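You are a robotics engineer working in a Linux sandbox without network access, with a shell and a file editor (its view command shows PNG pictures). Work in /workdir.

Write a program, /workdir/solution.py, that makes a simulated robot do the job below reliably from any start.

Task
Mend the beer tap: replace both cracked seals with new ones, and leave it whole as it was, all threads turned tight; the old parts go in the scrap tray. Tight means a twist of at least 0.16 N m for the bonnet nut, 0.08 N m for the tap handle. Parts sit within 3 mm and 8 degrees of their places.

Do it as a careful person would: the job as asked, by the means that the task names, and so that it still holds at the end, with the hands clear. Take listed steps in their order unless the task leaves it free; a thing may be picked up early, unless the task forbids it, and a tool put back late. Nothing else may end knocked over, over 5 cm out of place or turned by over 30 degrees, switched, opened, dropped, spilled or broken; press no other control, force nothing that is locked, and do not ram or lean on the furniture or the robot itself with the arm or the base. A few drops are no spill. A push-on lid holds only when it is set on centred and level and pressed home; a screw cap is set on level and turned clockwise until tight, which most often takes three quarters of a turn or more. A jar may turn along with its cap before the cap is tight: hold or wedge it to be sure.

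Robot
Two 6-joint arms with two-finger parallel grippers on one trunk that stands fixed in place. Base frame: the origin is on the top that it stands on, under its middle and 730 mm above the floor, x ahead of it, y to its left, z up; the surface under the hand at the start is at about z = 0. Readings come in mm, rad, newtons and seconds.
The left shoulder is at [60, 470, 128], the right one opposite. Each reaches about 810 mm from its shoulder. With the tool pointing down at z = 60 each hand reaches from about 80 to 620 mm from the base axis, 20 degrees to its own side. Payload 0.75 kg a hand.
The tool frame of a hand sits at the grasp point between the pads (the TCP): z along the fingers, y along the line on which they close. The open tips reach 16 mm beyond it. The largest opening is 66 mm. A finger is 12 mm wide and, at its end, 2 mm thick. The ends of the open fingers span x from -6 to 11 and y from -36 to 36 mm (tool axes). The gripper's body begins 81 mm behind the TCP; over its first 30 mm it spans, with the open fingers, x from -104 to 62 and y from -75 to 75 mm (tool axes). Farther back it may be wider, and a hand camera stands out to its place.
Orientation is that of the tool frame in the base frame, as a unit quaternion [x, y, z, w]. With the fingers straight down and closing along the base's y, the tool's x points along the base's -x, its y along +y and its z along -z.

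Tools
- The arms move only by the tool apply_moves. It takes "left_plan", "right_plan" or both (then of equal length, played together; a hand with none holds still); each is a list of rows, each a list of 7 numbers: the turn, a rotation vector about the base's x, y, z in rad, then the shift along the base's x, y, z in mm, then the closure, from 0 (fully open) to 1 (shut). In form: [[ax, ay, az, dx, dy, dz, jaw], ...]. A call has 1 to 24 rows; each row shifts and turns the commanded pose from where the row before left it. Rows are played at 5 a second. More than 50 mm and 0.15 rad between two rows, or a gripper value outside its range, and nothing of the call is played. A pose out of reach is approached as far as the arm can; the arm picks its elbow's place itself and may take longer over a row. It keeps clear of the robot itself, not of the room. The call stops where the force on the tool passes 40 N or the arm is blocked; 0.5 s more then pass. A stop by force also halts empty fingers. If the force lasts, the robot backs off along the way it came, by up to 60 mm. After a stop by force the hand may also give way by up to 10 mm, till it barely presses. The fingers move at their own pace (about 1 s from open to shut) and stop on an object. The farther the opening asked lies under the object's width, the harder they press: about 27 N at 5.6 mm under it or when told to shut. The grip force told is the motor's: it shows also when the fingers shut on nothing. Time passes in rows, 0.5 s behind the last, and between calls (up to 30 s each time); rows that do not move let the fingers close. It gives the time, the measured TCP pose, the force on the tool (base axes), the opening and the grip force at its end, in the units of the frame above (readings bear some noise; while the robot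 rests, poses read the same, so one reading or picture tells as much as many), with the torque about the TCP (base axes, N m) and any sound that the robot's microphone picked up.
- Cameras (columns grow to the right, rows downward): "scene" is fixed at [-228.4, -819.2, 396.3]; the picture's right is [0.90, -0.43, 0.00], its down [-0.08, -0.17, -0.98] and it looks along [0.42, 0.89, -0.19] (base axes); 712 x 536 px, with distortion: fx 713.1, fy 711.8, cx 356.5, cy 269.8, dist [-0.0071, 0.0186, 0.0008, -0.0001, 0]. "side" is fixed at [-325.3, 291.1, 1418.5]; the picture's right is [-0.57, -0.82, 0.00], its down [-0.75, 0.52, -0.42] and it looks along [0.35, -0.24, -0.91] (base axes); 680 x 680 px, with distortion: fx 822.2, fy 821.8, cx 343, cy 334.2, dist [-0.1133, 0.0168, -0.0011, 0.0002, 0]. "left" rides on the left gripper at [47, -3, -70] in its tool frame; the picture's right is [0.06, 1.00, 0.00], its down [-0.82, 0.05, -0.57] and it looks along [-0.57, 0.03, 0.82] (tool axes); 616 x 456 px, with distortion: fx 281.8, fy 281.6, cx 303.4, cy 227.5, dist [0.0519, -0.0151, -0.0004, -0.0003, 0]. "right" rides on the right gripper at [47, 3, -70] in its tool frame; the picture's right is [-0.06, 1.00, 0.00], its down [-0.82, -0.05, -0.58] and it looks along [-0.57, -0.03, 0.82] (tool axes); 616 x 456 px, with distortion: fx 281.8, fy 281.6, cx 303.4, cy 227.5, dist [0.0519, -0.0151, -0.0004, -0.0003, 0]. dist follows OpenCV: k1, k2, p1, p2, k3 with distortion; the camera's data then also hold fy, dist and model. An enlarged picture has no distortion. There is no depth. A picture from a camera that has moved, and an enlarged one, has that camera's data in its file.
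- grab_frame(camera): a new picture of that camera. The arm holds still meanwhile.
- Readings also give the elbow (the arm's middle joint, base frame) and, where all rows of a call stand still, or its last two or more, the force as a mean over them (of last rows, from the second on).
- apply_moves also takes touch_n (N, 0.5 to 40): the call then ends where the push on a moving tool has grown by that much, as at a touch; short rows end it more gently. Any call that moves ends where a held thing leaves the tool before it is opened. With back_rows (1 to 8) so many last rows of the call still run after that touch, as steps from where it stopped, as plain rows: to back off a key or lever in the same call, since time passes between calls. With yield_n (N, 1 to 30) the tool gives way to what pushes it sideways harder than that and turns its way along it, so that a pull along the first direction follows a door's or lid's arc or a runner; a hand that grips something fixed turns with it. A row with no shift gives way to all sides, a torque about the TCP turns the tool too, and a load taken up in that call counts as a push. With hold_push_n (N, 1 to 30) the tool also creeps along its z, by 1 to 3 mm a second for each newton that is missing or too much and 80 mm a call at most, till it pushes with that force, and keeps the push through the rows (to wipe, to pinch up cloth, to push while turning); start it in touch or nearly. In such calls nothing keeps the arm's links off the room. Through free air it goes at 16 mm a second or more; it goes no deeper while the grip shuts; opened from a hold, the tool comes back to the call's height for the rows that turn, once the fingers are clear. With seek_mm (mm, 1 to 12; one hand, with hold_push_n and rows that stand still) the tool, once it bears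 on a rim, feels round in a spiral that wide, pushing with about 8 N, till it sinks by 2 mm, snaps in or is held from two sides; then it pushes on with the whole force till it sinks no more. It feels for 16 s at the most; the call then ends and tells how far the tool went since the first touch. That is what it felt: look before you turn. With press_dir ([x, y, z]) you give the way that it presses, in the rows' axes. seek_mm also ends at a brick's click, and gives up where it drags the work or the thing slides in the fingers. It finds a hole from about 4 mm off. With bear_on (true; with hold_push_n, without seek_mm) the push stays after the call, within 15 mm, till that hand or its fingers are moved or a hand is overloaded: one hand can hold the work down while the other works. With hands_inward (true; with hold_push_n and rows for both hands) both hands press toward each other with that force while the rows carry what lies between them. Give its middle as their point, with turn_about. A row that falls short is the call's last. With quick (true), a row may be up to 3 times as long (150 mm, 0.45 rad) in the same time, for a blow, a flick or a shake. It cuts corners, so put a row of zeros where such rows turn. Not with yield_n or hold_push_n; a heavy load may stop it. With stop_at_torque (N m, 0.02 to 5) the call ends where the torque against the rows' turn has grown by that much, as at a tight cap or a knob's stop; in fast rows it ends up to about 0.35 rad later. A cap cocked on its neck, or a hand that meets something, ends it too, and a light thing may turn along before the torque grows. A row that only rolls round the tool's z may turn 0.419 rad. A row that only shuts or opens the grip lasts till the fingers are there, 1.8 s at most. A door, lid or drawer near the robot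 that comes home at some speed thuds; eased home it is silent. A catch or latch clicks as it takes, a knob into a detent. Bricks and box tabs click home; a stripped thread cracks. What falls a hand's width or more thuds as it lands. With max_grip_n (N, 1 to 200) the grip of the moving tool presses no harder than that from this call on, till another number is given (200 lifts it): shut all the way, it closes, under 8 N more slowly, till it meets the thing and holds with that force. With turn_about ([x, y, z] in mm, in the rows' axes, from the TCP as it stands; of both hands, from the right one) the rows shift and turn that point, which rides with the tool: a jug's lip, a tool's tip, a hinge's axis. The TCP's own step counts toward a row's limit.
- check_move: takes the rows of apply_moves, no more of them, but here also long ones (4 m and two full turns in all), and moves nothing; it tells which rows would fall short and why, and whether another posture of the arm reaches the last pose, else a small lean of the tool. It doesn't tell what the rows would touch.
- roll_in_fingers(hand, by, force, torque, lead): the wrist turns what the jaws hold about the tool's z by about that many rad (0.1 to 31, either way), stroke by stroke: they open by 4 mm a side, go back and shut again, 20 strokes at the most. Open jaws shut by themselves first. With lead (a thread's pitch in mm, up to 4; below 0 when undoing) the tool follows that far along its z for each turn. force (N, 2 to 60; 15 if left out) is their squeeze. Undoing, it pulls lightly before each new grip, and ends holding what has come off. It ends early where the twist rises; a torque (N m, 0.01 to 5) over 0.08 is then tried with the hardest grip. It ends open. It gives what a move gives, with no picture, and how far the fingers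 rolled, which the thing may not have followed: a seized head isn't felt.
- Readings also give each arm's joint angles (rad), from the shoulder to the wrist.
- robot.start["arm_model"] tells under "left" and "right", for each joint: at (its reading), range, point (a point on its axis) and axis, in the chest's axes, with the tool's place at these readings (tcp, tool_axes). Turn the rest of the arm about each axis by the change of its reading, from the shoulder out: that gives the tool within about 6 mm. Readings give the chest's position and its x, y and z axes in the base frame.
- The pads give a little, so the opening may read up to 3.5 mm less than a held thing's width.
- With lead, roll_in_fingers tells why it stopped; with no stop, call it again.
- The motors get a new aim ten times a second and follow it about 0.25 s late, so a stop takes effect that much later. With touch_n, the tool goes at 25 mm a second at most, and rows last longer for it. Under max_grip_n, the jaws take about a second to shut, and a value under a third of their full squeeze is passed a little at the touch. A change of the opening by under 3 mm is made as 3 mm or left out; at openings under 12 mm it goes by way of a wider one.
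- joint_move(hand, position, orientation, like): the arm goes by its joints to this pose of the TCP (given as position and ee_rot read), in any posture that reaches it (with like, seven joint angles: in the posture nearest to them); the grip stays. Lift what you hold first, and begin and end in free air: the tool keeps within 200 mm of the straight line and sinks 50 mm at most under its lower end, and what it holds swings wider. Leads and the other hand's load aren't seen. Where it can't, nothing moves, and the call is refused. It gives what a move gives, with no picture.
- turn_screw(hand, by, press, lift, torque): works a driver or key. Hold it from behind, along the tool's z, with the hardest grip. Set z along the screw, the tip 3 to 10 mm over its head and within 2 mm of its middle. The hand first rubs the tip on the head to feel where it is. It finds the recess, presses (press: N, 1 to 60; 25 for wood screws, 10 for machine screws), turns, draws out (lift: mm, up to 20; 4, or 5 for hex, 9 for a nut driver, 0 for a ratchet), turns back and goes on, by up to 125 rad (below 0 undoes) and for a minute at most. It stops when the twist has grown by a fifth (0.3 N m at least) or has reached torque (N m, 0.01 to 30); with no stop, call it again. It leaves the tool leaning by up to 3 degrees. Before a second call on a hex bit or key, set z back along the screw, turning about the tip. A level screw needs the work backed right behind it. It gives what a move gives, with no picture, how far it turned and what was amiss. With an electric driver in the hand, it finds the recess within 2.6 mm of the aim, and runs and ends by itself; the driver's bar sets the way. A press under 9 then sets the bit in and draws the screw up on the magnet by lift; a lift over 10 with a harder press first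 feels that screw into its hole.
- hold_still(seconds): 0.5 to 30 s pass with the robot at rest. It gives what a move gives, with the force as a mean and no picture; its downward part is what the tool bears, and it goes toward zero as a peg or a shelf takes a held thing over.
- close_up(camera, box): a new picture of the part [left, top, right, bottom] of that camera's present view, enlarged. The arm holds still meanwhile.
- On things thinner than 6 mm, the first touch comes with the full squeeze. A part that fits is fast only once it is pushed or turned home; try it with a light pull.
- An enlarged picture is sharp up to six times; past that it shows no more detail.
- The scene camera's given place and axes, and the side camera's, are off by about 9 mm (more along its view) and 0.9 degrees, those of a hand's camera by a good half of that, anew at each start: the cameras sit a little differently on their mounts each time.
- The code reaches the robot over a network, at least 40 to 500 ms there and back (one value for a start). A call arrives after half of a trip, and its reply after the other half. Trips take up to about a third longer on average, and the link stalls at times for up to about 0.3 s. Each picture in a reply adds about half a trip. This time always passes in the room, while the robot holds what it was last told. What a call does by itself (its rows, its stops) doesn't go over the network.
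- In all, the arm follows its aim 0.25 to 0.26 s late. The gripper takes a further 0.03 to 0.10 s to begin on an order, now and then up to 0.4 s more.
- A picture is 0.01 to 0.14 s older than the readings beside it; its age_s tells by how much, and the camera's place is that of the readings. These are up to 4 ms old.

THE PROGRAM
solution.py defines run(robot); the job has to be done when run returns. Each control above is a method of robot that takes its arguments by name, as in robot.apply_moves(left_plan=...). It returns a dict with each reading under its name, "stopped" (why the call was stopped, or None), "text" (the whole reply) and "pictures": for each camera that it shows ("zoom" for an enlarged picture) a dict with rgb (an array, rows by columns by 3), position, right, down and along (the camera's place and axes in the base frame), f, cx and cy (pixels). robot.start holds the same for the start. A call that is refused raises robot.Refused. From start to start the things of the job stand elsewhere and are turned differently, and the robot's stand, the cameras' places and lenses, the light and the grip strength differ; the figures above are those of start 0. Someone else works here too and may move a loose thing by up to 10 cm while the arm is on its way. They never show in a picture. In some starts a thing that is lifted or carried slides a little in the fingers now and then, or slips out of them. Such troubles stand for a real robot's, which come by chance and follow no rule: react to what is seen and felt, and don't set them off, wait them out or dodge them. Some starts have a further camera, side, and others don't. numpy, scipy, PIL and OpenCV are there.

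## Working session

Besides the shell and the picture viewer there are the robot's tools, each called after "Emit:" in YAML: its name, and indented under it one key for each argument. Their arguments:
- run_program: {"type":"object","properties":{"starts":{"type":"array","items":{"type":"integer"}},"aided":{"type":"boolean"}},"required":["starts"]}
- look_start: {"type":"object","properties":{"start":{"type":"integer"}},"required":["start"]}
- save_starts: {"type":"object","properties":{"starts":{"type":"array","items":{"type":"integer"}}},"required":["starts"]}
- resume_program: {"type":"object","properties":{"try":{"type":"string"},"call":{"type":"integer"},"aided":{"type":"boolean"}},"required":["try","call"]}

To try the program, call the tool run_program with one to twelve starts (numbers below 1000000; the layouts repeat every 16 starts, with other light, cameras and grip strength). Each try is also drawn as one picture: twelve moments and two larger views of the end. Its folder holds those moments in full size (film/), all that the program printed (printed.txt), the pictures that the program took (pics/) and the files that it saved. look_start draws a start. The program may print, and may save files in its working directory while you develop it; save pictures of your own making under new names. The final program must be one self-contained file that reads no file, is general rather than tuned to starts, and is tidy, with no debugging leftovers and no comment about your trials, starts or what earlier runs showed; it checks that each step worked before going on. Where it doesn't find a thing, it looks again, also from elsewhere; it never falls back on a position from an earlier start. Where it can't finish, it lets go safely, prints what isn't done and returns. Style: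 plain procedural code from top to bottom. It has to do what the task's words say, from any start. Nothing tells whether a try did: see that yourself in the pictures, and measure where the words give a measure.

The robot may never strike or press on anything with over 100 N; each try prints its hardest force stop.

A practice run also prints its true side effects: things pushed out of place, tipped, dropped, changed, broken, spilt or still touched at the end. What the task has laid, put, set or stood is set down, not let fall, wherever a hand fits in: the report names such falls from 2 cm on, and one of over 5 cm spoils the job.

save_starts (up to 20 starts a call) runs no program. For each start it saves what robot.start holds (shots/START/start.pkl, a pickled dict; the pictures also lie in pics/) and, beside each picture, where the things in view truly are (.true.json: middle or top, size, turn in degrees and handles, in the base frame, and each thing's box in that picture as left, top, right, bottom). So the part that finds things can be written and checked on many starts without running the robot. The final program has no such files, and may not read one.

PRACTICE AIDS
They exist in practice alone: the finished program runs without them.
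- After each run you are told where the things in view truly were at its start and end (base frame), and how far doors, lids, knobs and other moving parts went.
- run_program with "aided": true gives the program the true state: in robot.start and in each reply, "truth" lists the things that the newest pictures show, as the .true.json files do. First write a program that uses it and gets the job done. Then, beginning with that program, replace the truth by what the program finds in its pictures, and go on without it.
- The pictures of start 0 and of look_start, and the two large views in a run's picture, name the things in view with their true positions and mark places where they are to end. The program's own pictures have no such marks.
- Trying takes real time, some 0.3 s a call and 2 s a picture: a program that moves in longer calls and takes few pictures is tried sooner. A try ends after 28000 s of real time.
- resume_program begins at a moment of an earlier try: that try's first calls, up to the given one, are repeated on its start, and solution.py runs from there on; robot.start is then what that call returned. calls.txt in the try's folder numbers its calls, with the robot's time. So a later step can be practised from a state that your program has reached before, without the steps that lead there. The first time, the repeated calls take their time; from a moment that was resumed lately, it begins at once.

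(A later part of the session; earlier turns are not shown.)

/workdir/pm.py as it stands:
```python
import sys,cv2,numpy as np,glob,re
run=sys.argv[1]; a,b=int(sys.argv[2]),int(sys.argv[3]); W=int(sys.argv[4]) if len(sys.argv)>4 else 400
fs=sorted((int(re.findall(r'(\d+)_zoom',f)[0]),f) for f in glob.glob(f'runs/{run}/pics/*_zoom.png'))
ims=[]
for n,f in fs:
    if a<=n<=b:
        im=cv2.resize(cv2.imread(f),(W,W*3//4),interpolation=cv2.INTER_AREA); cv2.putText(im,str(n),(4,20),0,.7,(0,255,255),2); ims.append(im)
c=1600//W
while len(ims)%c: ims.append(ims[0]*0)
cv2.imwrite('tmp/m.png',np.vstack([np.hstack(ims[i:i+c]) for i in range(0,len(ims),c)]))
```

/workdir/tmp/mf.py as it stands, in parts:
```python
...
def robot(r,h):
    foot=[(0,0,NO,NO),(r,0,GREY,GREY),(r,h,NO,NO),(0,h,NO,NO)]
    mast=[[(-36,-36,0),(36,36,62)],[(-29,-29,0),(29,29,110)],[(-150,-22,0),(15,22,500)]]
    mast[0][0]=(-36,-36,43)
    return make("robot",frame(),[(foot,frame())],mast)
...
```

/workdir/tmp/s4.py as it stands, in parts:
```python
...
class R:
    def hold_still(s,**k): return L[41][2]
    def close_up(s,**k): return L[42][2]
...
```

View /workdir/runs/093_start223/film.png

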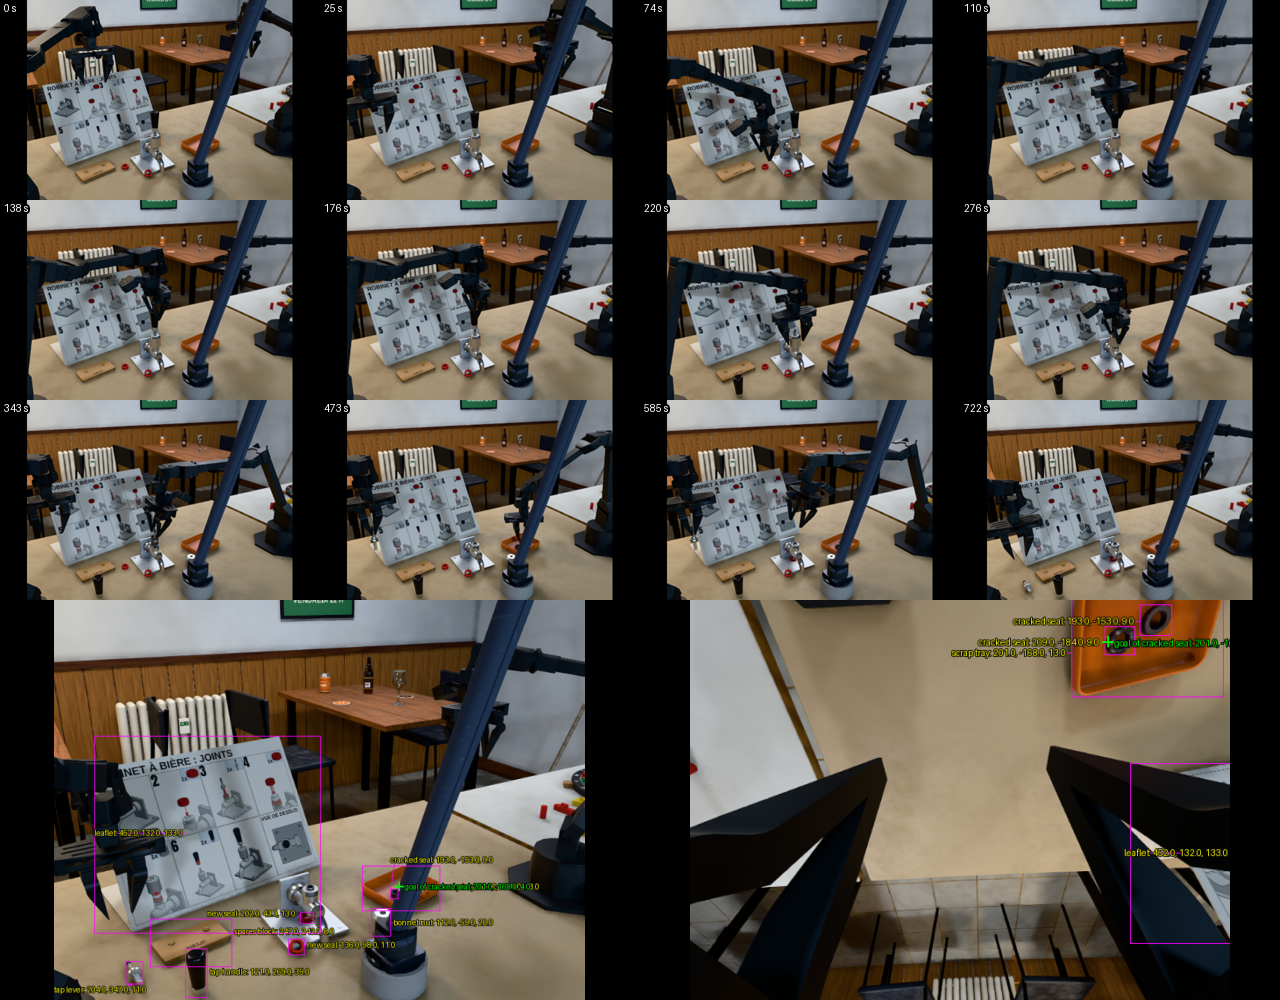

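```bash
cd /workdir; python pm.py 093_start223 370 500 320; cp tmp/m.png tmp/m223.png; sed -n 340,420p runs/093_start223/calls.txt | awk '{printf "%s:%s:%s ", $1,$2,$4}'; echo; grep -n "def fit_lower_seal" -A32 src/g_job.py; grep -n "def insert" -A62 src/g_job.py
```

```text
340:531.7:apply_moves 341:532.5:apply_moves 342:533.2:apply_moves 343:534.0:apply_moves 344:535.2:apply_moves 345:536.6:apply_moves 346:537.4:apply_moves 347:538.2:apply_moves 348:539.0:apply_moves 349:540.1:apply_moves 350:541.9:apply_moves 351:542.6:apply_moves 352:543.5:apply_moves 353:544.2:apply_moves 354:546.3:apply_moves 355:547.4:hold_still 356:547.5:close_up 357:553.0:apply_moves 358:555.6:apply_moves 359:558.4:apply_moves 360:559.4:hold_still 361:559.5:close_up 362:563.6:hold_still 363:563.7:close_up 364:565.9:apply_moves 365:568.3:apply_moves 366:569.3:apply_moves 367:570.3:apply_moves 368:571.3:apply_moves 369:572.3:apply_moves 370:573.3:apply_moves 371:574.2:apply_moves 372:575.2:apply_moves 373:576.4:apply_moves 374:578.0:apply_moves 375:579.1:hold_still 376:579.2:close_up 377:580.5:hold_still 378:580.6:close_up 379:582.3:apply_moves 380:583.6:apply_moves 381:584.9:apply_moves 382:589.3:apply_moves 383:590.4:hold_still 384:590.5:close_up 385:591.8:hold_still 386:591.9:close_up 387:593.5:apply_moves 388:596.5:apply_moves 389:597.6:hold_still 390:597.7:close_up 391:599.0:hold_still 392:599.1:close_up 393:607.4:apply_moves 394:611.4:apply_moves 395:613.0:apply_moves 396:614.1:apply_moves 397:617.3:apply_moves 398:618.4:hold_still 399:618.5:close_up 400:619.7:hold_still 401:619.8:close_up 402:625.1:apply_moves 403:629.3:apply_moves 404:630.9:apply_moves 405:632.0:apply_moves 406:633.9:apply_moves 407:635.0:hold_still 408:635.1:close_up 409:636.4:hold_still 410:636.5:close_up 411:642.4:apply_moves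 412:646.6:apply_moves 413:648.1:apply_moves 414:649.2:apply_moves 415:651.2:apply_moves 416:652.3:hold_still 417:652.4:close_up 418:653.6:hold_still 419:653.7:close_up 420:659.4:apply_moves 
536:def fit_lower_seal(job, seal):
537-    """The seal tends to perch on the spigot, and drops round it when it is centred crosswise to the last grip."""
538-    if seal not in job.fitted:
539-        put_seal_on(job, seal, 9)
540-    hand = free_hands(job)[-1]
541-    for _ in range(4):
542-        push_to_middle(job, hand, seal, np.cross(true_pose(hand)[:3, 1], Z))
543-        if is_seated(job, seal):
544-            return
545-    raise Trouble(f"the {seal.name} doesn't drop into its seat")
546-
547-
548-def fit_upper_seal(job, seal):
549-    if not is_seated(job, seal):
550-        put_seal_on(job, seal, 44)
551-    if not is_seated(job, seal):
552-        raise Trouble(f"the {seal.name} isn't in its seat")
553-
554-
555-def fit_lever(job, lever):
556-    goal, seal = seat_of(job, lever), job.new[0]
557-    if not is_seated(job, lever):
558-        hand = next((hand for hand in job.hands if hand.held is lever), None) or fetch(job, job.hands, lever, [goal], LEANS)
559-        line_up(job, hand, goal)
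560-        if not stays_on(job, hand, seal):
561-            find(job, seal)
562-            fit_lower_seal(job, seal)
563-            line_up(job, hand, goal)
564-        insert(job, hand, goal, 31, 3, seal)
565-        leave_in_seat(job, hand, lever)
566-    if not is_seated(job, lever):
567-        raise Trouble("the lever isn't in its seat")
568-
288:def insert(job, hand, goal, height, force, seal=None):
289-    """Bring the held part down on the tap from a height over its goal. If it catches, it is lifted and tried a little to one side.
290-
291-    The seal that it goes through or over may come up with it, and is looked at each time.
292-    """
293-    for aside in ((0, 0), (0.7, 0), (-0.7, 0), (0, 1), (0, -1), (1.4, 0), (-1.4, 0)):
294-        if lower(job, hand, frame(job.tap.pose[:3, :2] @ aside) @ goal @ hand.grip, foot_in(hand), height, force, 4.5):
295-            return
296-        lift(job, hand)
297-        line_up(job, hand, goal, seal)
298-    raise Trouble(f"the {hand.held.name} doesn't go down into its place")
299-
300-
301-def stand_on(job, hand, spots):
302-    """Lower the held part, upright, on one of these spots. One that is gripped very low stays just above it."""
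303-    part = hand.held
304-    tips = carry(hand.grip, np.vstack([finger_points(opening_for(part), side) for side in (-1, 1)]))
305-    drop = max(4 - tips[:, 2].min(), 0)
306-    goal = best_goal(job, hand, (raised(spot, drop) for spot in spots))
307-    note("SET DOWN", hand.name, hand.held.name, goal[:3, 3], drop)  # DEV
308-    bring_over(job, hand, goal)
309-    lower(job, hand, goal @ hand.grip, foot_in(hand), 8, 0 if drop else 4, np.inf)
310-
311-
312-def hold_over(job, hand, spots):
313-    """Lower the held seal to just above the best of these spots, as level as the way it hangs in the fingers allows."""
314-    seal = hand.held
315-    middle = carry(inv(hand.grip), seal.bounds[0].mean(0))
316-    ways = list(product(islice(spots, 12), SPINS[::2], np.radians([0, 20, -20])))
317-    poses = [frame(spot[:3, 3] + 9 * Z, grip_on(seal, spin, lean)[:3, :3]) @ frame(-middle) for spot, spin, lean in ways]
318-    costs = pose_costs(job, hand, seal, poses, 45) + [8 * tilt_of(T @ inv(hand.grip)) for T in poses]
319-    if np.all(np.isinf(costs)):
320-        raise Trouble(f"there is no room to put the {seal.name} down")
321-    pose, floor = poses[costs.argmin()], ways[costs.argmin()][0][2, 3]
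322-    note("HOLD OVER", hand.name, seal.name, pose[:3, 3], costs.min(), np.degrees(np.r_[lean_and_yaw(hand, pose)]))  # DEV
323-    travel(job, hand, raised(pose, 45))
324-    check_held(job, hand)
325-    pose = raised(pose, max(floor + 3 - lowest_point(seal, pose @ inv(hand.grip))[2], -1))
326-    lower(job, hand, pose, seal.pad[2], 8, 0, np.inf)
327-
328-
329-def set_down(job, hand, spots):
330-    """Put the held part down on the table or in the tray, and look at it."""
331-    part = hand.held
332-    if part in job.old + job.new:
333-        hold_over(job, hand, spots)
334-    else:
335-        stand_on(job, hand, spots)
336-    part.pose = frame([*middle_of(part)[:2], surface_at(job, middle_of(part))])
337-    let_go(job, hand, part)
338-    if not look_at(job, hand, part):
339-        raise Trouble(f"the {part.name} isn't where it was put")
340-
341-
342-def put_aside(job, hand):
343-    set_down(job, hand, islice(free_spots(job, hand.held, [hand], job.tap.pose[:3, 3] + hand.side * 60 * Y), 60))
344-
345-
346-def free_hands(job):
347-    return [hand for hand in job.hands if not hand.held]
348-
349-
350-def best_hand(job, hands, part, goals, leans):
```

View /workdir/tmp/m223.png

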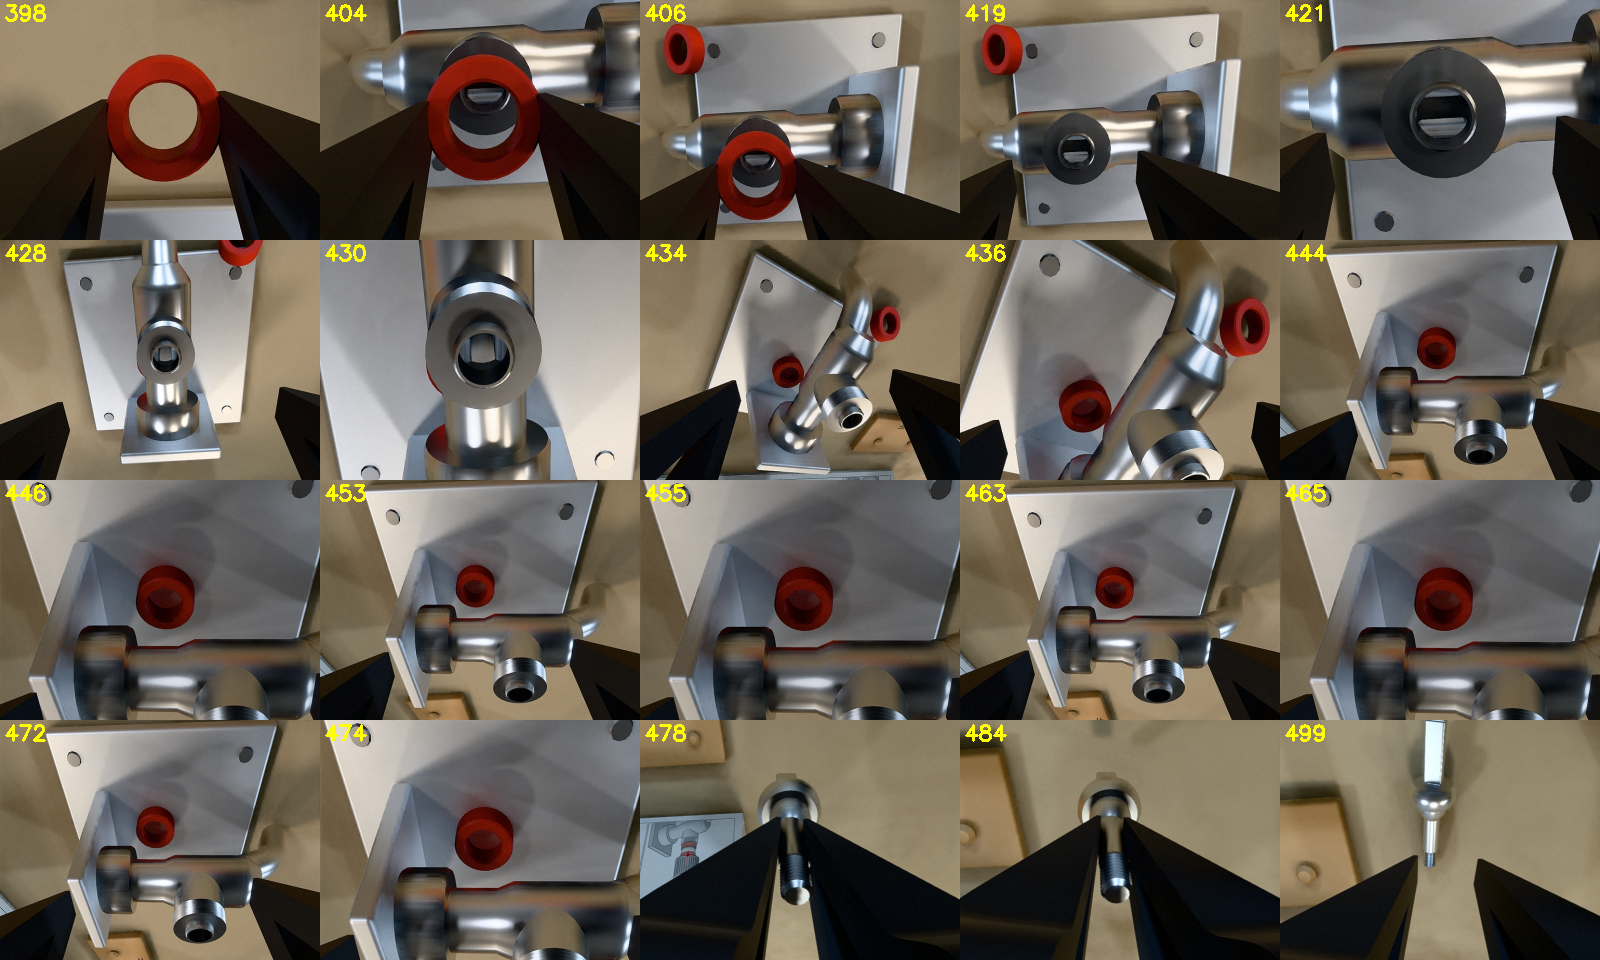

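```bash
cd /workdir; python pm.py 093_start215 300 400 320; cp tmp/m.png tmp/m215.png; python pm.py 093_start218 480 900 320; cp tmp/m.png tmp/m218.png; grep -n "def put_seal_on" -A22 src/g_job.py; grep -n "def lower" -A50 src/g_job.py;  grep -n "def line_up" -A32 src/g_job.py
```

```text
513:def put_seal_on(job, seal, height):
514-    hand = fetch(job, free_hands(job), seal, [seat_of(job, seal)], LEANS)
515-    goal = best_goal(job, hand, [seat_of(job, seal)])
516-    line_up(job, hand, goal)
517-    insert(job, hand, goal, height, 0)
518-    leave_in_seat(job, hand, seal)
519-
520-
521-def push_to_middle(job, hand, part, way):
522-    """Centre a part on the tap: close the fingers lightly round the neck's axis, as nearly along this way as they can."""
523-    poses = [seat_of(job, part) @ grip_on(part, spin, 0) for spin in SPINS]
524-    astray = np.array([norm(np.cross(T[:3, 1], way)) for T in poses])
525-    pose = poses[np.argmin(pose_costs(job, hand, part, poses, 0) + 20 * astray)]
526-    note("CENTRE", np.degrees(lean_and_yaw(hand, pose)[1]), way)  # DEV
527-    open_jaws(job, hand, opening_for(part))
528-    travel(job, hand, raised(pose, 20))
529-    settle(job, hand, raised(pose, 10), part.pad[2], 2)
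530-    sight_tap(job, hand)
531-    settle(job, hand, pose, part.pad[2], 0.8)
532-    open_jaws(job, hand, part.width - 1)
533-    leave_in_seat(job, hand, part)
534-
535-
255:def lower(job, hand, target, tip, height, force, slack):
256-    """Line the tool up at a height over a pose, and lower it till it bears with force or, without one, is there.
257-
258-    Where it catches more than slack above that pose, it is moved round in a small circle or two; but not the nut on the rim
259-    of the upper seal, whose rubber would swivel it in the fingers. Tells whether it got down.
260-    """
261-    settle(job, hand, raised(target, height), tip, 0.5 if height > 8 else 1.5)
262-    free, catches = hand.push, []
263-    while height > -18:
264-        above, load = true_pose(hand)[2, 3] - target[2, 3], hand.push - free
265-        note("   down", height, carry(true_pose(hand), tip * Z) - carry(target, tip * Z), load)  # DEV
266-        if above < slack and (load > (force or 4) or not force and above < 0.7):
267-            return True
268-        if above < slack or load < 3:
269-            height -= 3 if above > 5 else 1.5
270-            steer(job, hand, [raised(target, height)], 4)
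271-            continue
272-        catches.append(above)
273-        radius = 1 + sum(abs(catch - above) < 2 for catch in catches)
274-        if radius > 3 or hand.held is job.nut and above > 20:
275-            break
276-        steer(job, hand, [frame([radius * np.cos(a), radius * np.sin(a), height]) @ target for a in np.arange(14) * 0.5] + [raised(target, height)])
277-    return False
278-
279-
280-def line_up(job, hand, goal, seal=None):
281-    """Hold the part over its goal, with the tap and any given seal on it in sight. One that is to be screwed must be in line with the wrist."""
282-    if not any(bring_over(job, hand, goal, higher) and (not seal or stays_on(job, hand, seal)) for higher in (0, 12, 25)):
283-        raise Trouble(f"the {hand.held.name} can't be lined up with the {(seal or job.tap).name}")
284-    if hand.held in (job.nut, job.handle) and grip_lean(hand) > 0.12:
285-        raise Trouble(f"the {hand.held.name} has swivelled in the fingers")
286-
287-
288-def insert(job, hand, goal, height, force, seal=None):
289-    """Bring the held part down on the tap from a height over its goal. If it catches, it is lifted and tried a little to one side.
290-
291-    The seal that it goes through or over may come up with it, and is looked at each time.
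292-    """
293-    for aside in ((0, 0), (0.7, 0), (-0.7, 0), (0, 1), (0, -1), (1.4, 0), (-1.4, 0)):
294-        if lower(job, hand, frame(job.tap.pose[:3, :2] @ aside) @ goal @ hand.grip, foot_in(hand), height, force, 4.5):
295-            return
296-        lift(job, hand)
297-        line_up(job, hand, goal, seal)
298-    raise Trouble(f"the {hand.held.name} doesn't go down into its place")
299-
300-
301-def stand_on(job, hand, spots):
302-    """Lower the held part, upright, on one of these spots. One that is gripped very low stays just above it."""
303-    part = hand.held
304-    tips = carry(hand.grip, np.vstack([finger_points(opening_for(part), side) for side in (-1, 1)]))
305-    drop = max(4 - tips[:, 2].min(), 0)
280:def line_up(job, hand, goal, seal=None):
281-    """Hold the part over its goal, with the tap and any given seal on it in sight. One that is to be screwed must be in line with the wrist."""
282-    if not any(bring_over(job, hand, goal, higher) and (not seal or stays_on(job, hand, seal)) for higher in (0, 12, 25)):
283-        raise Trouble(f"the {hand.held.name} can't be lined up with the {(seal or job.tap).name}")
284-    if hand.held in (job.nut, job.handle) and grip_lean(hand) > 0.12:
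285-        raise Trouble(f"the {hand.held.name} has swivelled in the fingers")
286-
287-
288-def insert(job, hand, goal, height, force, seal=None):
289-    """Bring the held part down on the tap from a height over its goal. If it catches, it is lifted and tried a little to one side.
290-
291-    The seal that it goes through or over may come up with it, and is looked at each time.
292-    """
293-    for aside in ((0, 0), (0.7, 0), (-0.7, 0), (0, 1), (0, -1), (1.4, 0), (-1.4, 0)):
294-        if lower(job, hand, frame(job.tap.pose[:3, :2] @ aside) @ goal @ hand.grip, foot_in(hand), height, force, 4.5):
295-            return
296-        lift(job, hand)
297-        line_up(job, hand, goal, seal)
298-    raise Trouble(f"the {hand.held.name} doesn't go down into its place")
299-
300-
301-def stand_on(job, hand, spots):
302-    """Lower the held part, upright, on one of these spots. One that is gripped very low stays just above it."""
303-    part = hand.held
304-    tips = carry(hand.grip, np.vstack([finger_points(opening_for(part), side) for side in (-1, 1)]))
305-    drop = max(4 - tips[:, 2].min(), 0)
306-    goal = best_goal(job, hand, (raised(spot, drop) for spot in spots))
307-    note("SET DOWN", hand.name, hand.held.name, goal[:3, 3], drop)  # DEV
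308-    bring_over(job, hand, goal)
309-    lower(job, hand, goal @ hand.grip, foot_in(hand), 8, 0 if drop else 4, np.inf)
310-
311-
312-def hold_over(job, hand, spots):
```

View /workdir/tmp/m215.png

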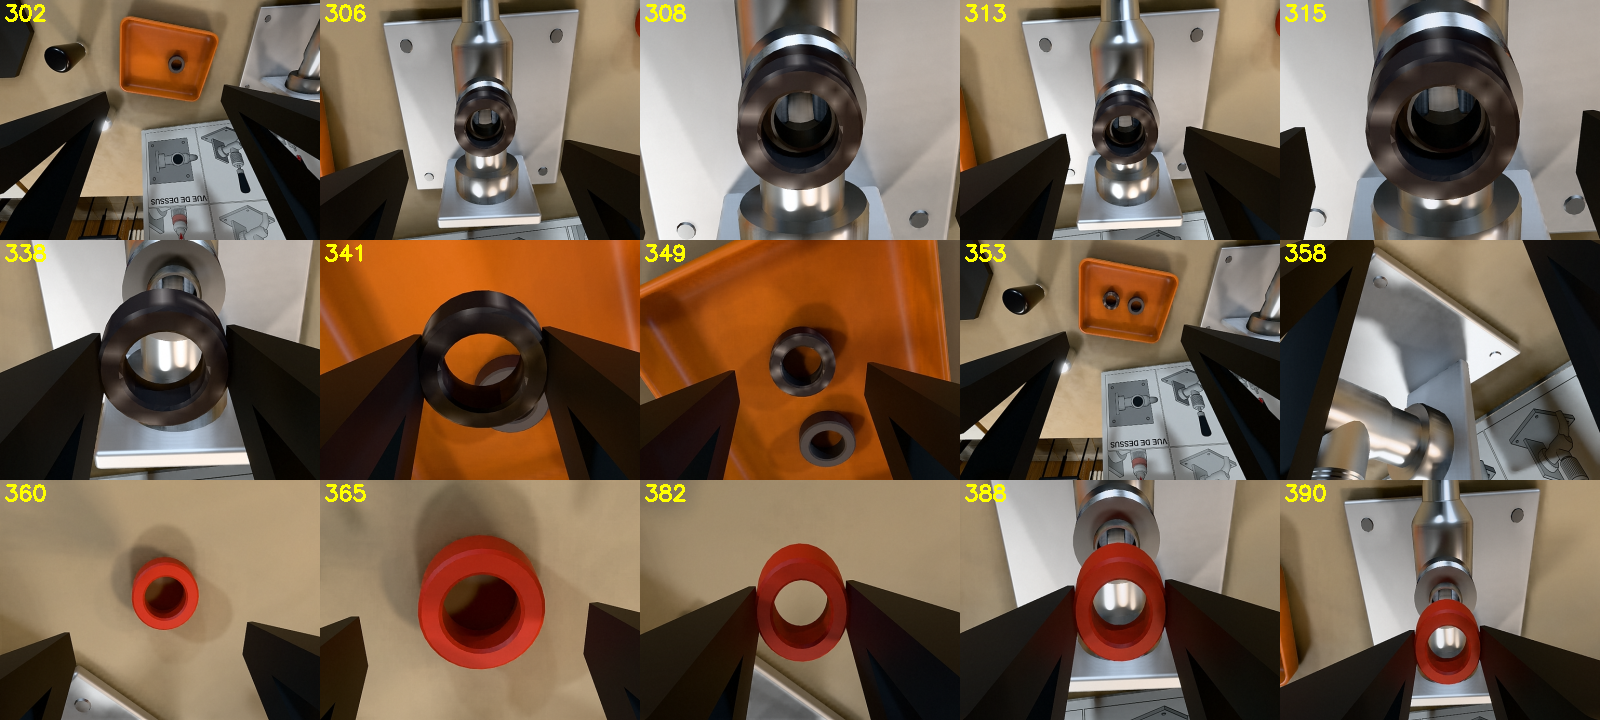

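View /workdir/tmp/m218.png

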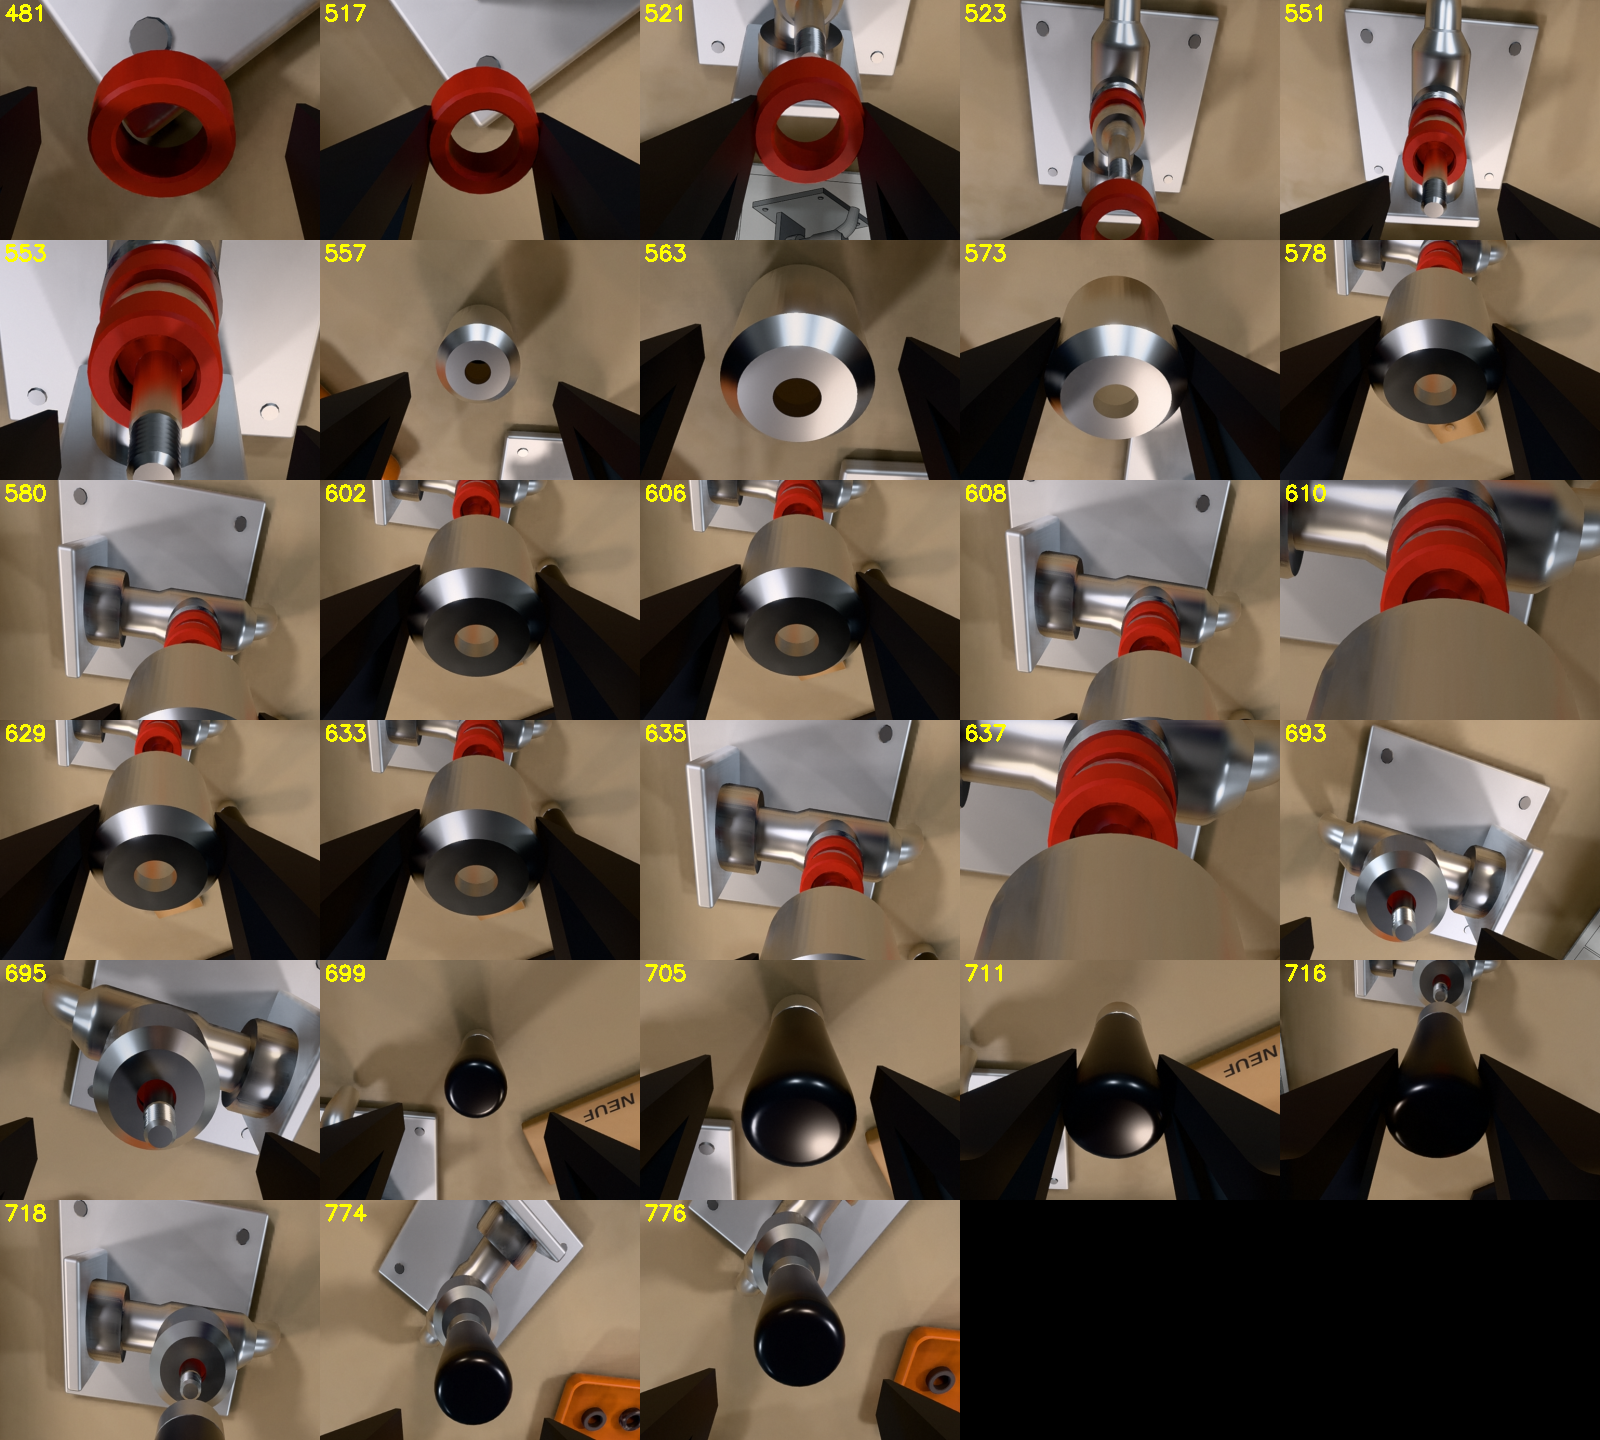

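```bash
cd /workdir; cat > solution.py <<'E'
import numpy as np
def show(r, tag):
    print(tag, r['right_position'], r['right_ee_rot'], r['right_finger_gap'], r['right_finger_force'], r['right_wrist_force'])
    for t in r.get('truth', []):
        if 'seal' in str(t.get('name', t)): print('   ', t)
def run(robot):
    show(robot.start, 'start')
    print(robot.start['text'][:600])
    r = robot.grab_frame(camera='right'); 
    r = robot.close_up(camera='right', box=[200, 130, 420, 330])
    r = robot.hold_still(seconds=0.5); show(r, 'now')
    r = robot.grab_frame(camera='scene')
    r = robot.hold_still(seconds=0.5); show(r, 'scene')
E
grep -n "def leave_in_seat" -A22 src/g_job.py; grep -n "def let_go" -A22 src/g_job.py; grep -n "def lift" -A14 src/g_job.py;  grep -n "def bring_over" -A25 src/g_job.py; for s in 166 182 161 177 200 168 169 167 170 171 173 175; do ./nt.sh 092_start$s 0 2000 zzz | awk '/== 7/{f=1} /CENTRE/{f=0} f' | grep "down\|ERR\|in hand" | tail -11 | cut -c1-90; echo; done | head -80
```

```text
505:def leave_in_seat(job, hand, part):
506-    """Let go of a part on the tap and look at it."""
507-    note_seated(job, part)
508-    let_go(job, hand, part)
509-    if not look_at(job, hand, part):
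510-        raise Trouble(f"the {part.name} isn't on the tap")
511-
512-
513-def put_seal_on(job, seal, height):
514-    hand = fetch(job, free_hands(job), seal, [seat_of(job, seal)], LEANS)
515-    goal = best_goal(job, hand, [seat_of(job, seal)])
516-    line_up(job, hand, goal)
517-    insert(job, hand, goal, height, 0)
518-    leave_in_seat(job, hand, seal)
519-
520-
521-def push_to_middle(job, hand, part, way):
522-    """Centre a part on the tap: close the fingers lightly round the neck's axis, as nearly along this way as they can."""
523-    poses = [seat_of(job, part) @ grip_on(part, spin, 0) for spin in SPINS]
524-    astray = np.array([norm(np.cross(T[:3, 1], way)) for T in poses])
525-    pose = poses[np.argmin(pose_costs(job, hand, part, poses, 0) + 20 * astray)]
526-    note("CENTRE", np.degrees(lean_and_yaw(hand, pose)[1]), way)  # DEV
527-    open_jaws(job, hand, opening_for(part))
230:def let_go(job, hand, part):
231-    open_jaws(job, hand, part.width + 12)
232-    here = true_pose(hand)
233-    steer(job, hand, [raised(here, max(outline_points(part)[:, 2].max() + 30 - here[2, 3], 25) + SLACK)], 15)
234-
235-
236-def bring_over(job, hand, goal, higher=0):
237-    """Carry the held part over its goal, and look at it and at the tap. Tells whether both were seen."""
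238-    for _ in range(3):
239-        above = raised(goal, rise_for(job, hand.held, goal) + higher) @ hand.grip
240-        travel(job, hand, above)
241-        settle(job, hand, above, within=2.5)
242-        grip, seen = hand.grip, check_held(job, hand)
243-        if np.isinf(pose_costs(job, hand, hand.held, [goal @ hand.grip], 20, hand.held.width + 12)[0]):
244-            raise Trouble(f"the {hand.held.name} sits badly in the fingers")
245-        if norm(rotvec(grip[:3, :3].T @ hand.grip[:3, :3])) < 0.08:
246-            return sight_tap(job, hand) and seen
247-    return False
248-
249-
250-def foot_in(hand):
251-    """How far along the tool's z the lowest end of the held part lies."""
252-    return carry(inv(hand.grip), hand.held.bounds[0][0, 2] * Z)[2]
220:def lift(job, hand):
221-    """Lift the held part clear of where it sat."""
222-    part = hand.held
223-    height = hand.read[2, 3]
224-    if steer(job, hand, [raised(true_pose(hand), rise_for(job, part, part.pose) + SLACK)], 10) and hand.read[2, 3] < height + 15:
225-        raise Trouble(f"the {part.name} doesn't come free")
226-    note_fitted(job, part, False)
227-    check_held(job, hand)
228-
229-
230-def let_go(job, hand, part):
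231-    open_jaws(job, hand, part.width + 12)
232-    here = true_pose(hand)
233-    steer(job, hand, [raised(here, max(outline_points(part)[:, 2].max() + 30 - here[2, 3], 25) + SLACK)], 15)
234-
236:def bring_over(job, hand, goal, higher=0):
237-    """Carry the held part over its goal, and look at it and at the tap. Tells whether both were seen."""
238-    for _ in range(3):
239-        above = raised(goal, rise_for(job, hand.held, goal) + higher) @ hand.grip
240-        travel(job, hand, above)
241-        settle(job, hand, above, within=2.5)
242-        grip, seen = hand.grip, check_held(job, hand)
243-        if np.isinf(pose_costs(job, hand, hand.held, [goal @ hand.grip], 20, hand.held.width + 12)[0]):
244-            raise Trouble(f"the {hand.held.name} sits badly in the fingers")
245-        if norm(rotvec(grip[:3, :3].T @ hand.grip[:3, :3])) < 0.08:
246-            return sight_tap(job, hand) and seen
247-    return False
248-
249-
250-def foot_in(hand):
251-    """How far along the tool's z the lowest end of the held part lies."""
252-    return carry(inv(hand.grip), hand.held.bounds[0][0, 2] * Z)[2]
253-
254-
255-def lower(job, hand, target, tip, height, force, slack):
256-    """Line the tool up at a height over a pose, and lower it till it bears with force or, without one, is there.
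257-
258-    Where it catches more than slack above that pose, it is moved round in a small circle or two; but not the nut on the rim
259-    of the upper seal, whose rubber would swivel it in the fingers. Tells whether it got down.
260-    """
261-    settle(job, hand, raised(target, height), tip, 0.5 if height > 8 else 1.5)
333 in hand 0.97 5 [2.4 0.1 17.7] [-0.1 0.8 0.0]
336 ERR lower new seal [-0.6 0.3 0.0] tool [0.5 0.3 -0.0]
338 in hand 0.91 5 [2.3 0.1 17.8] [-0.0 0.7 0.0]
344 ERR lower new seal [0.2 -0.2 -0.0] tool [-0.2 -0.2 0.0]
344 down 9 [0.2 -0.2 10.2] 0.00
345 down 6 [0.2 -0.2 6.8] -0.40
346 down 3 [-0.1 -0.4 3.6] 2.20
347 down 1.50 [0.1 -0.5 3.1] 2.50
348 down 0.00 [0.4 -0.7 2.1] 3.90
349 down -1.50 [0.5 -0.5 0.7] 3.10

326 in hand 0.94 5 [2.2 0.1 19.6] [-0.1 1.1 0.0]
329 ERR lower new seal [-1.2 1.1 -1.0] tool [1.3 1.1 1.0]
331 in hand 0.81 5 [2.4 0.1 19.4] [-0.0 1.7 0.0]
338 ERR lower new seal [0.8 -0.3 0.0] tool [-0.8 -0.3 -0.0]
338 down 9 [-0.2 -0.3 10.2] 0.00
339 down 6 [-0.2 -0.1 7.7] 0.90
340 down 3 [-0.3 -0.1 3.8] 0.90
341 down 1.50 [-0.3 -0.2 3.3] 3.00
342 down 0.00 [-0.3 0.1 2.9] 4.30

345 in hand 0.91 5 [2.9 0.1 20.0] [0.1 -6.6 0.0]
348 ERR lower new seal [0.2 0.5 5.0] tool [0.3 0.5 -5.0]
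350 in hand 0.94 5 [2.4 0.1 24.5] [0.1 -6.4 0.0]
359 ERR lower new seal [0.7 0.5 0.8] tool [-0.6 0.5 -0.9]
359 down 9 [-0.3 0.5 9.0] 0.00
360 down 6 [0.3 0.6 5.9] -0.20
361 down 3 [0.6 0.5 3.3] 0.20
362 down 1.50 [0.5 -0.3 0.5] 0.00

347 in hand 0.85 5 [3.2 0.0 17.9] [-0.2 -6.3 0.0]
350 ERR lower new seal [0.7 0.5 -0.5] tool [-0.7 0.5 0.4]
352 in hand 0.80 35 [3.6 0.1 17.0] [-0.3 -5.6 0.0]
357 ERR lower new seal [0.2 0.7 0.9] tool [-0.1 0.7 -0.9]
357 down 9 [0.2 -0.3 10.1] 0.00
358 down 6 [0.1 -0.4 9.6] 1.10
359 down 3 [0.5 0.3 7.7] 1.90
360 down 0 [0.4 0.1 5.2] 2.60
361 down -3 [0.3 0.6 4.0] 1.60
362 down -4.50 [0.4 0.6 3.0] 3.00
363 down -6.00 [0.4 0.9 1.1] 4.20

327 in hand 0.86 5 [4.4 0.1 17.8] [0.3 -6.5 0.0]
330 ERR lower new seal [-0.5 -0.2 0.6] tool [0.6 -0.2 -0.5]
332 in hand 0.94 5 [4.7 0.1 17.2] [0.4 -5.9 0.0]
340 ERR lower new seal [-0.4 0.3 1.4] tool [0.6 0.3 -1.3]
340 down 9 [-0.4 0.3 10.6] 0.00
341 down 6 [0.4 0.4 7.5] 0.30
342 down 3 [0.3 -0.1 4.3] 0.90
343 down 1.50 [0.2 0.0 2.6] 0.20
344 down 0.00 [-0.1 0.2 1.2] 0.40
345 down -1.50 [-0.1 -0.1 0.1] 1.50

333 in hand 0.88 5 [3.2 0.0 17.6] [0.0 -6.1 0.0]
336 ERR lower new seal [-2.3 3.2 -0.0] tool [2.1 3.3 0.2]
338 in hand 0.90 5 [3.9 0.1 16.3] [-0.0 -5.4 0.0]
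341 ERR lower new seal [-0.4 -0.2 0.9] tool [0.5 -0.2 -0.8]
341 down 9 [-0.4 -0.2 10.1] 0.00
342 down 6 [-0.3 0.0 8.0] 0.70
343 down 3 [-0.2 0.1 6.1] 1.70
344 down 0 [-0.3 0.2 4.4] 0.60
345 down -1.50 [-0.3 0.3 3.3] 2.70
346 down -3.00 [-0.2 -0.2 1.5] 1.80
347 down -4.50 [-0.3 -0.4 -0.0] 3.00

369 in hand 1.00 5 [3.7 0.0 18.5] [-0.4 8.1 0.0]
372 ERR lower new seal [-0.1 3.5 2.6] tool [-0.3 3.5 -2.6]
374 in hand 0.81 5 [3.8 0.1 18.4] [-0.6 8.7 0.0]
383 ERR lower new seal [0.1 -0.3 -0.1] tool [-0.1 -0.3 0.1]
383 down 9 [0.1 0.7 9.1] 0.00
384 down 6 [0.2 0.9 5.9] 0.00
385 down 3 [0.1 1.3 3.0] 1.40
386 down 1.50 [0.4 1.3 2.4] 1.70
387 down 0.00 [0.4 1.4 1.9] 3.20
388 down -1.50 [0.3 1.4 1.3] 2.50
389 down -3.00 [0.3 1.3 0.1] 3.90

339 in hand 0.97 5 [2.6 0.1 17.5] [0.1 0.8 -0.0]
342 ERR lower new seal [-1.4 -0.4 -1.0] tool [1.4 -0.4 1.0]
344 in hand 0.87 5 [2.4 0.1 17.8] [0.1 0.5 -0.0]
```

Emit:
resume_program:
  try: "093_start223"
  call: 372
  aided: true

```text
start 223: the program ran to its end; ended at 578 s after 5 calls; force stops 0; side effects: tap lever is still touched; tap seal is still touched; picture: runs/094_start223/film.png
truly, at the start (base frame, mm): new seal middle [218.0, 147.0, 5.0], turned 113.0 degrees; tap lever middle [175.0, 50.0, 109.0], turned -90.0 degrees; new seal middle [136.0, 98.0, 11.0], turned -112.0 degrees; bonnet nut middle [175.0, 50.0, 103.0], turned -90.0 degrees; tap handle middle [175.0, 50.0, 175.0], turned -90.0 degrees; tap scrap top [201.0, -168.0, 4.0], turned -80.0 degrees; leaflet middle [452.0, 132.0, 133.0], turned -82.0 degrees; spares block middle [247.0, 243.0, 8.0], turned -81.0 degrees; narrow segment middle [213.0, -743.0, 13.0], turned -98.0 degrees
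truly, at the end (base frame, mm): new seal middle [172.0, 49.0, 94.0], turned 113.0 degrees; tap lever middle [226.0, 360.0, 172.0], turned -176.0 degrees; new seal middle [136.0, 98.0, 11.0], turned -112.0 degrees; bonnet nut middle [112.0, -59.0, 20.0], turned 23.0 degrees; tap handle middle [121.0, 269.0, 35.0], turned -8.0 degrees; cracked seal middle [209.0, -184.0, 9.0], turned -117.0 degrees; cracked seal middle [193.0, -153.0, 9.0], turned 8.0 degrees; tap scrap top [201.0, -168.0, 4.0], turned -80.0 degrees; spares block middle [247.0, 243.0, 8.0], turned -81.0 degrees; scrap tray middle [201.0, -168.0, 13.0], turned -80.0 degrees; leaflet middle [452.0, 132.0, 133.0], turned -82.0 degrees
start [173.4, 40.2, 113.9] [0.707, 0.689, 0.1, -0.127] 21.8 0.2 [0.4, 2.1, 6.9]
    {'name': 'new seal', 'centre': [172.0, 49.0, 95.0], 'size': [25.0, 25.0, 10.0], 'yaw': 113.0, 'tilt': 14, 'foot_top_z': [87.0, 103.0]}
    {'name': 'new seal', 'centre': [136.0, 98.0, 11.0], 'size': [25.0, 25.0, 10.0], 'yaw': -112.0, 'tilt': 39, 'foot_top_z': [-3.0, 26.0]}
t: 575.2
left_position: [230.5, 360.9, 196.8]
left_ee_rot: [0.003, 1.0, 0.003, 0.004]
left_wrist_force: [-0.7, 0.8, 0.6]
left_moment: [-0.02, 0.0, 0.02]
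left_finger_gap: 7.2
left_finger_force: 29.4
left_joint angles: [0.578, -0.52, 0.0, 2.162, -0.009, 1.497, 0.569]
left_elbow: [-21.0, 522.9, 417.9]
right_position: [173.4, 40.2, 113.9]
right_ee_rot: [0.707, 0.689, 0.1, -0.127]
right_wrist_force: [0.4, 2.1, 6.9]
right_moment: [-0.34, 0.03, 0.09]
right_finger_gap: 21.8
right_finger_force: 0.2
right_joint angles: [1.309, 0.405, 0.0, 1.426, 0.134, 1.011, 2.852]
right_elbow: [105.1, -302.9, 380.3]
r
now [173.4, 40.3, 113.7] [0.707, 0.688, 0.1, -0.127] 21.8 0.1 [0.7, 1.4, 7.6]
    {'name': 'new seal', 'centre': [172.0, 49.0, 95.0], 'size': [25.0, 25.0, 10.0], 'yaw': 113.0, 'tilt': 14, 'foot_top_z': [86.0, 103.0]}
    {'name': 'new seal', 'centre': [136.0, 98.0, 11.0], 'size': [25.0, 25.0, 10.0], 'yaw': -112.0, 'tilt': 39, 'foot_top_z': [-3.0, 26.0]}
    {'name': 'cracked seal', 'centre': [209.0, -184.0, 9.0], 'size': [25.0, 25.0, 10.0], 'yaw': -117.0, 'tilt': 0, 'foot_top_z': [4.0, 14.0]}
    {'name': 'cracked seal', 'centre': [193.0, -153.0, 9.0], 'size': [25.0, 25.0, 10.0], 'yaw': 8.0, 'tilt': 0, 'foot_top_z': [4.0, 14.0]}
scene [173.3, 40.4, 113.5] [0.707, 0.688, 0.1, -0.127] 21.8 0.2 [1.0, 0.4, 5.9]
    {'name': 'new seal', 'centre': [172.0, 49.0, 94.0], 'size': [25.0, 25.0, 10.0], 'yaw': 113.0, 'tilt': 14, 'foot_top_z': [86.0, 103.0]}
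    {'name': 'new seal', 'centre': [136.0, 98.0, 11.0], 'size': [25.0, 25.0, 10.0], 'yaw': -112.0, 'tilt': 39, 'foot_top_z': [-3.0, 26.0]}
    {'name': 'cracked seal', 'centre': [209.0, -184.0, 9.0], 'size': [25.0, 25.0, 10.0], 'yaw': -117.0, 'tilt': 0, 'foot_top_z': [4.0, 14.0]}
    {'name': 'cracked seal', 'centre': [193.0, -153.0, 9.0], 'size': [25.0, 25.0, 10.0], 'yaw': 8.0, 'tilt': 0, 'foot_top_z': [4.0, 14.0]}
```

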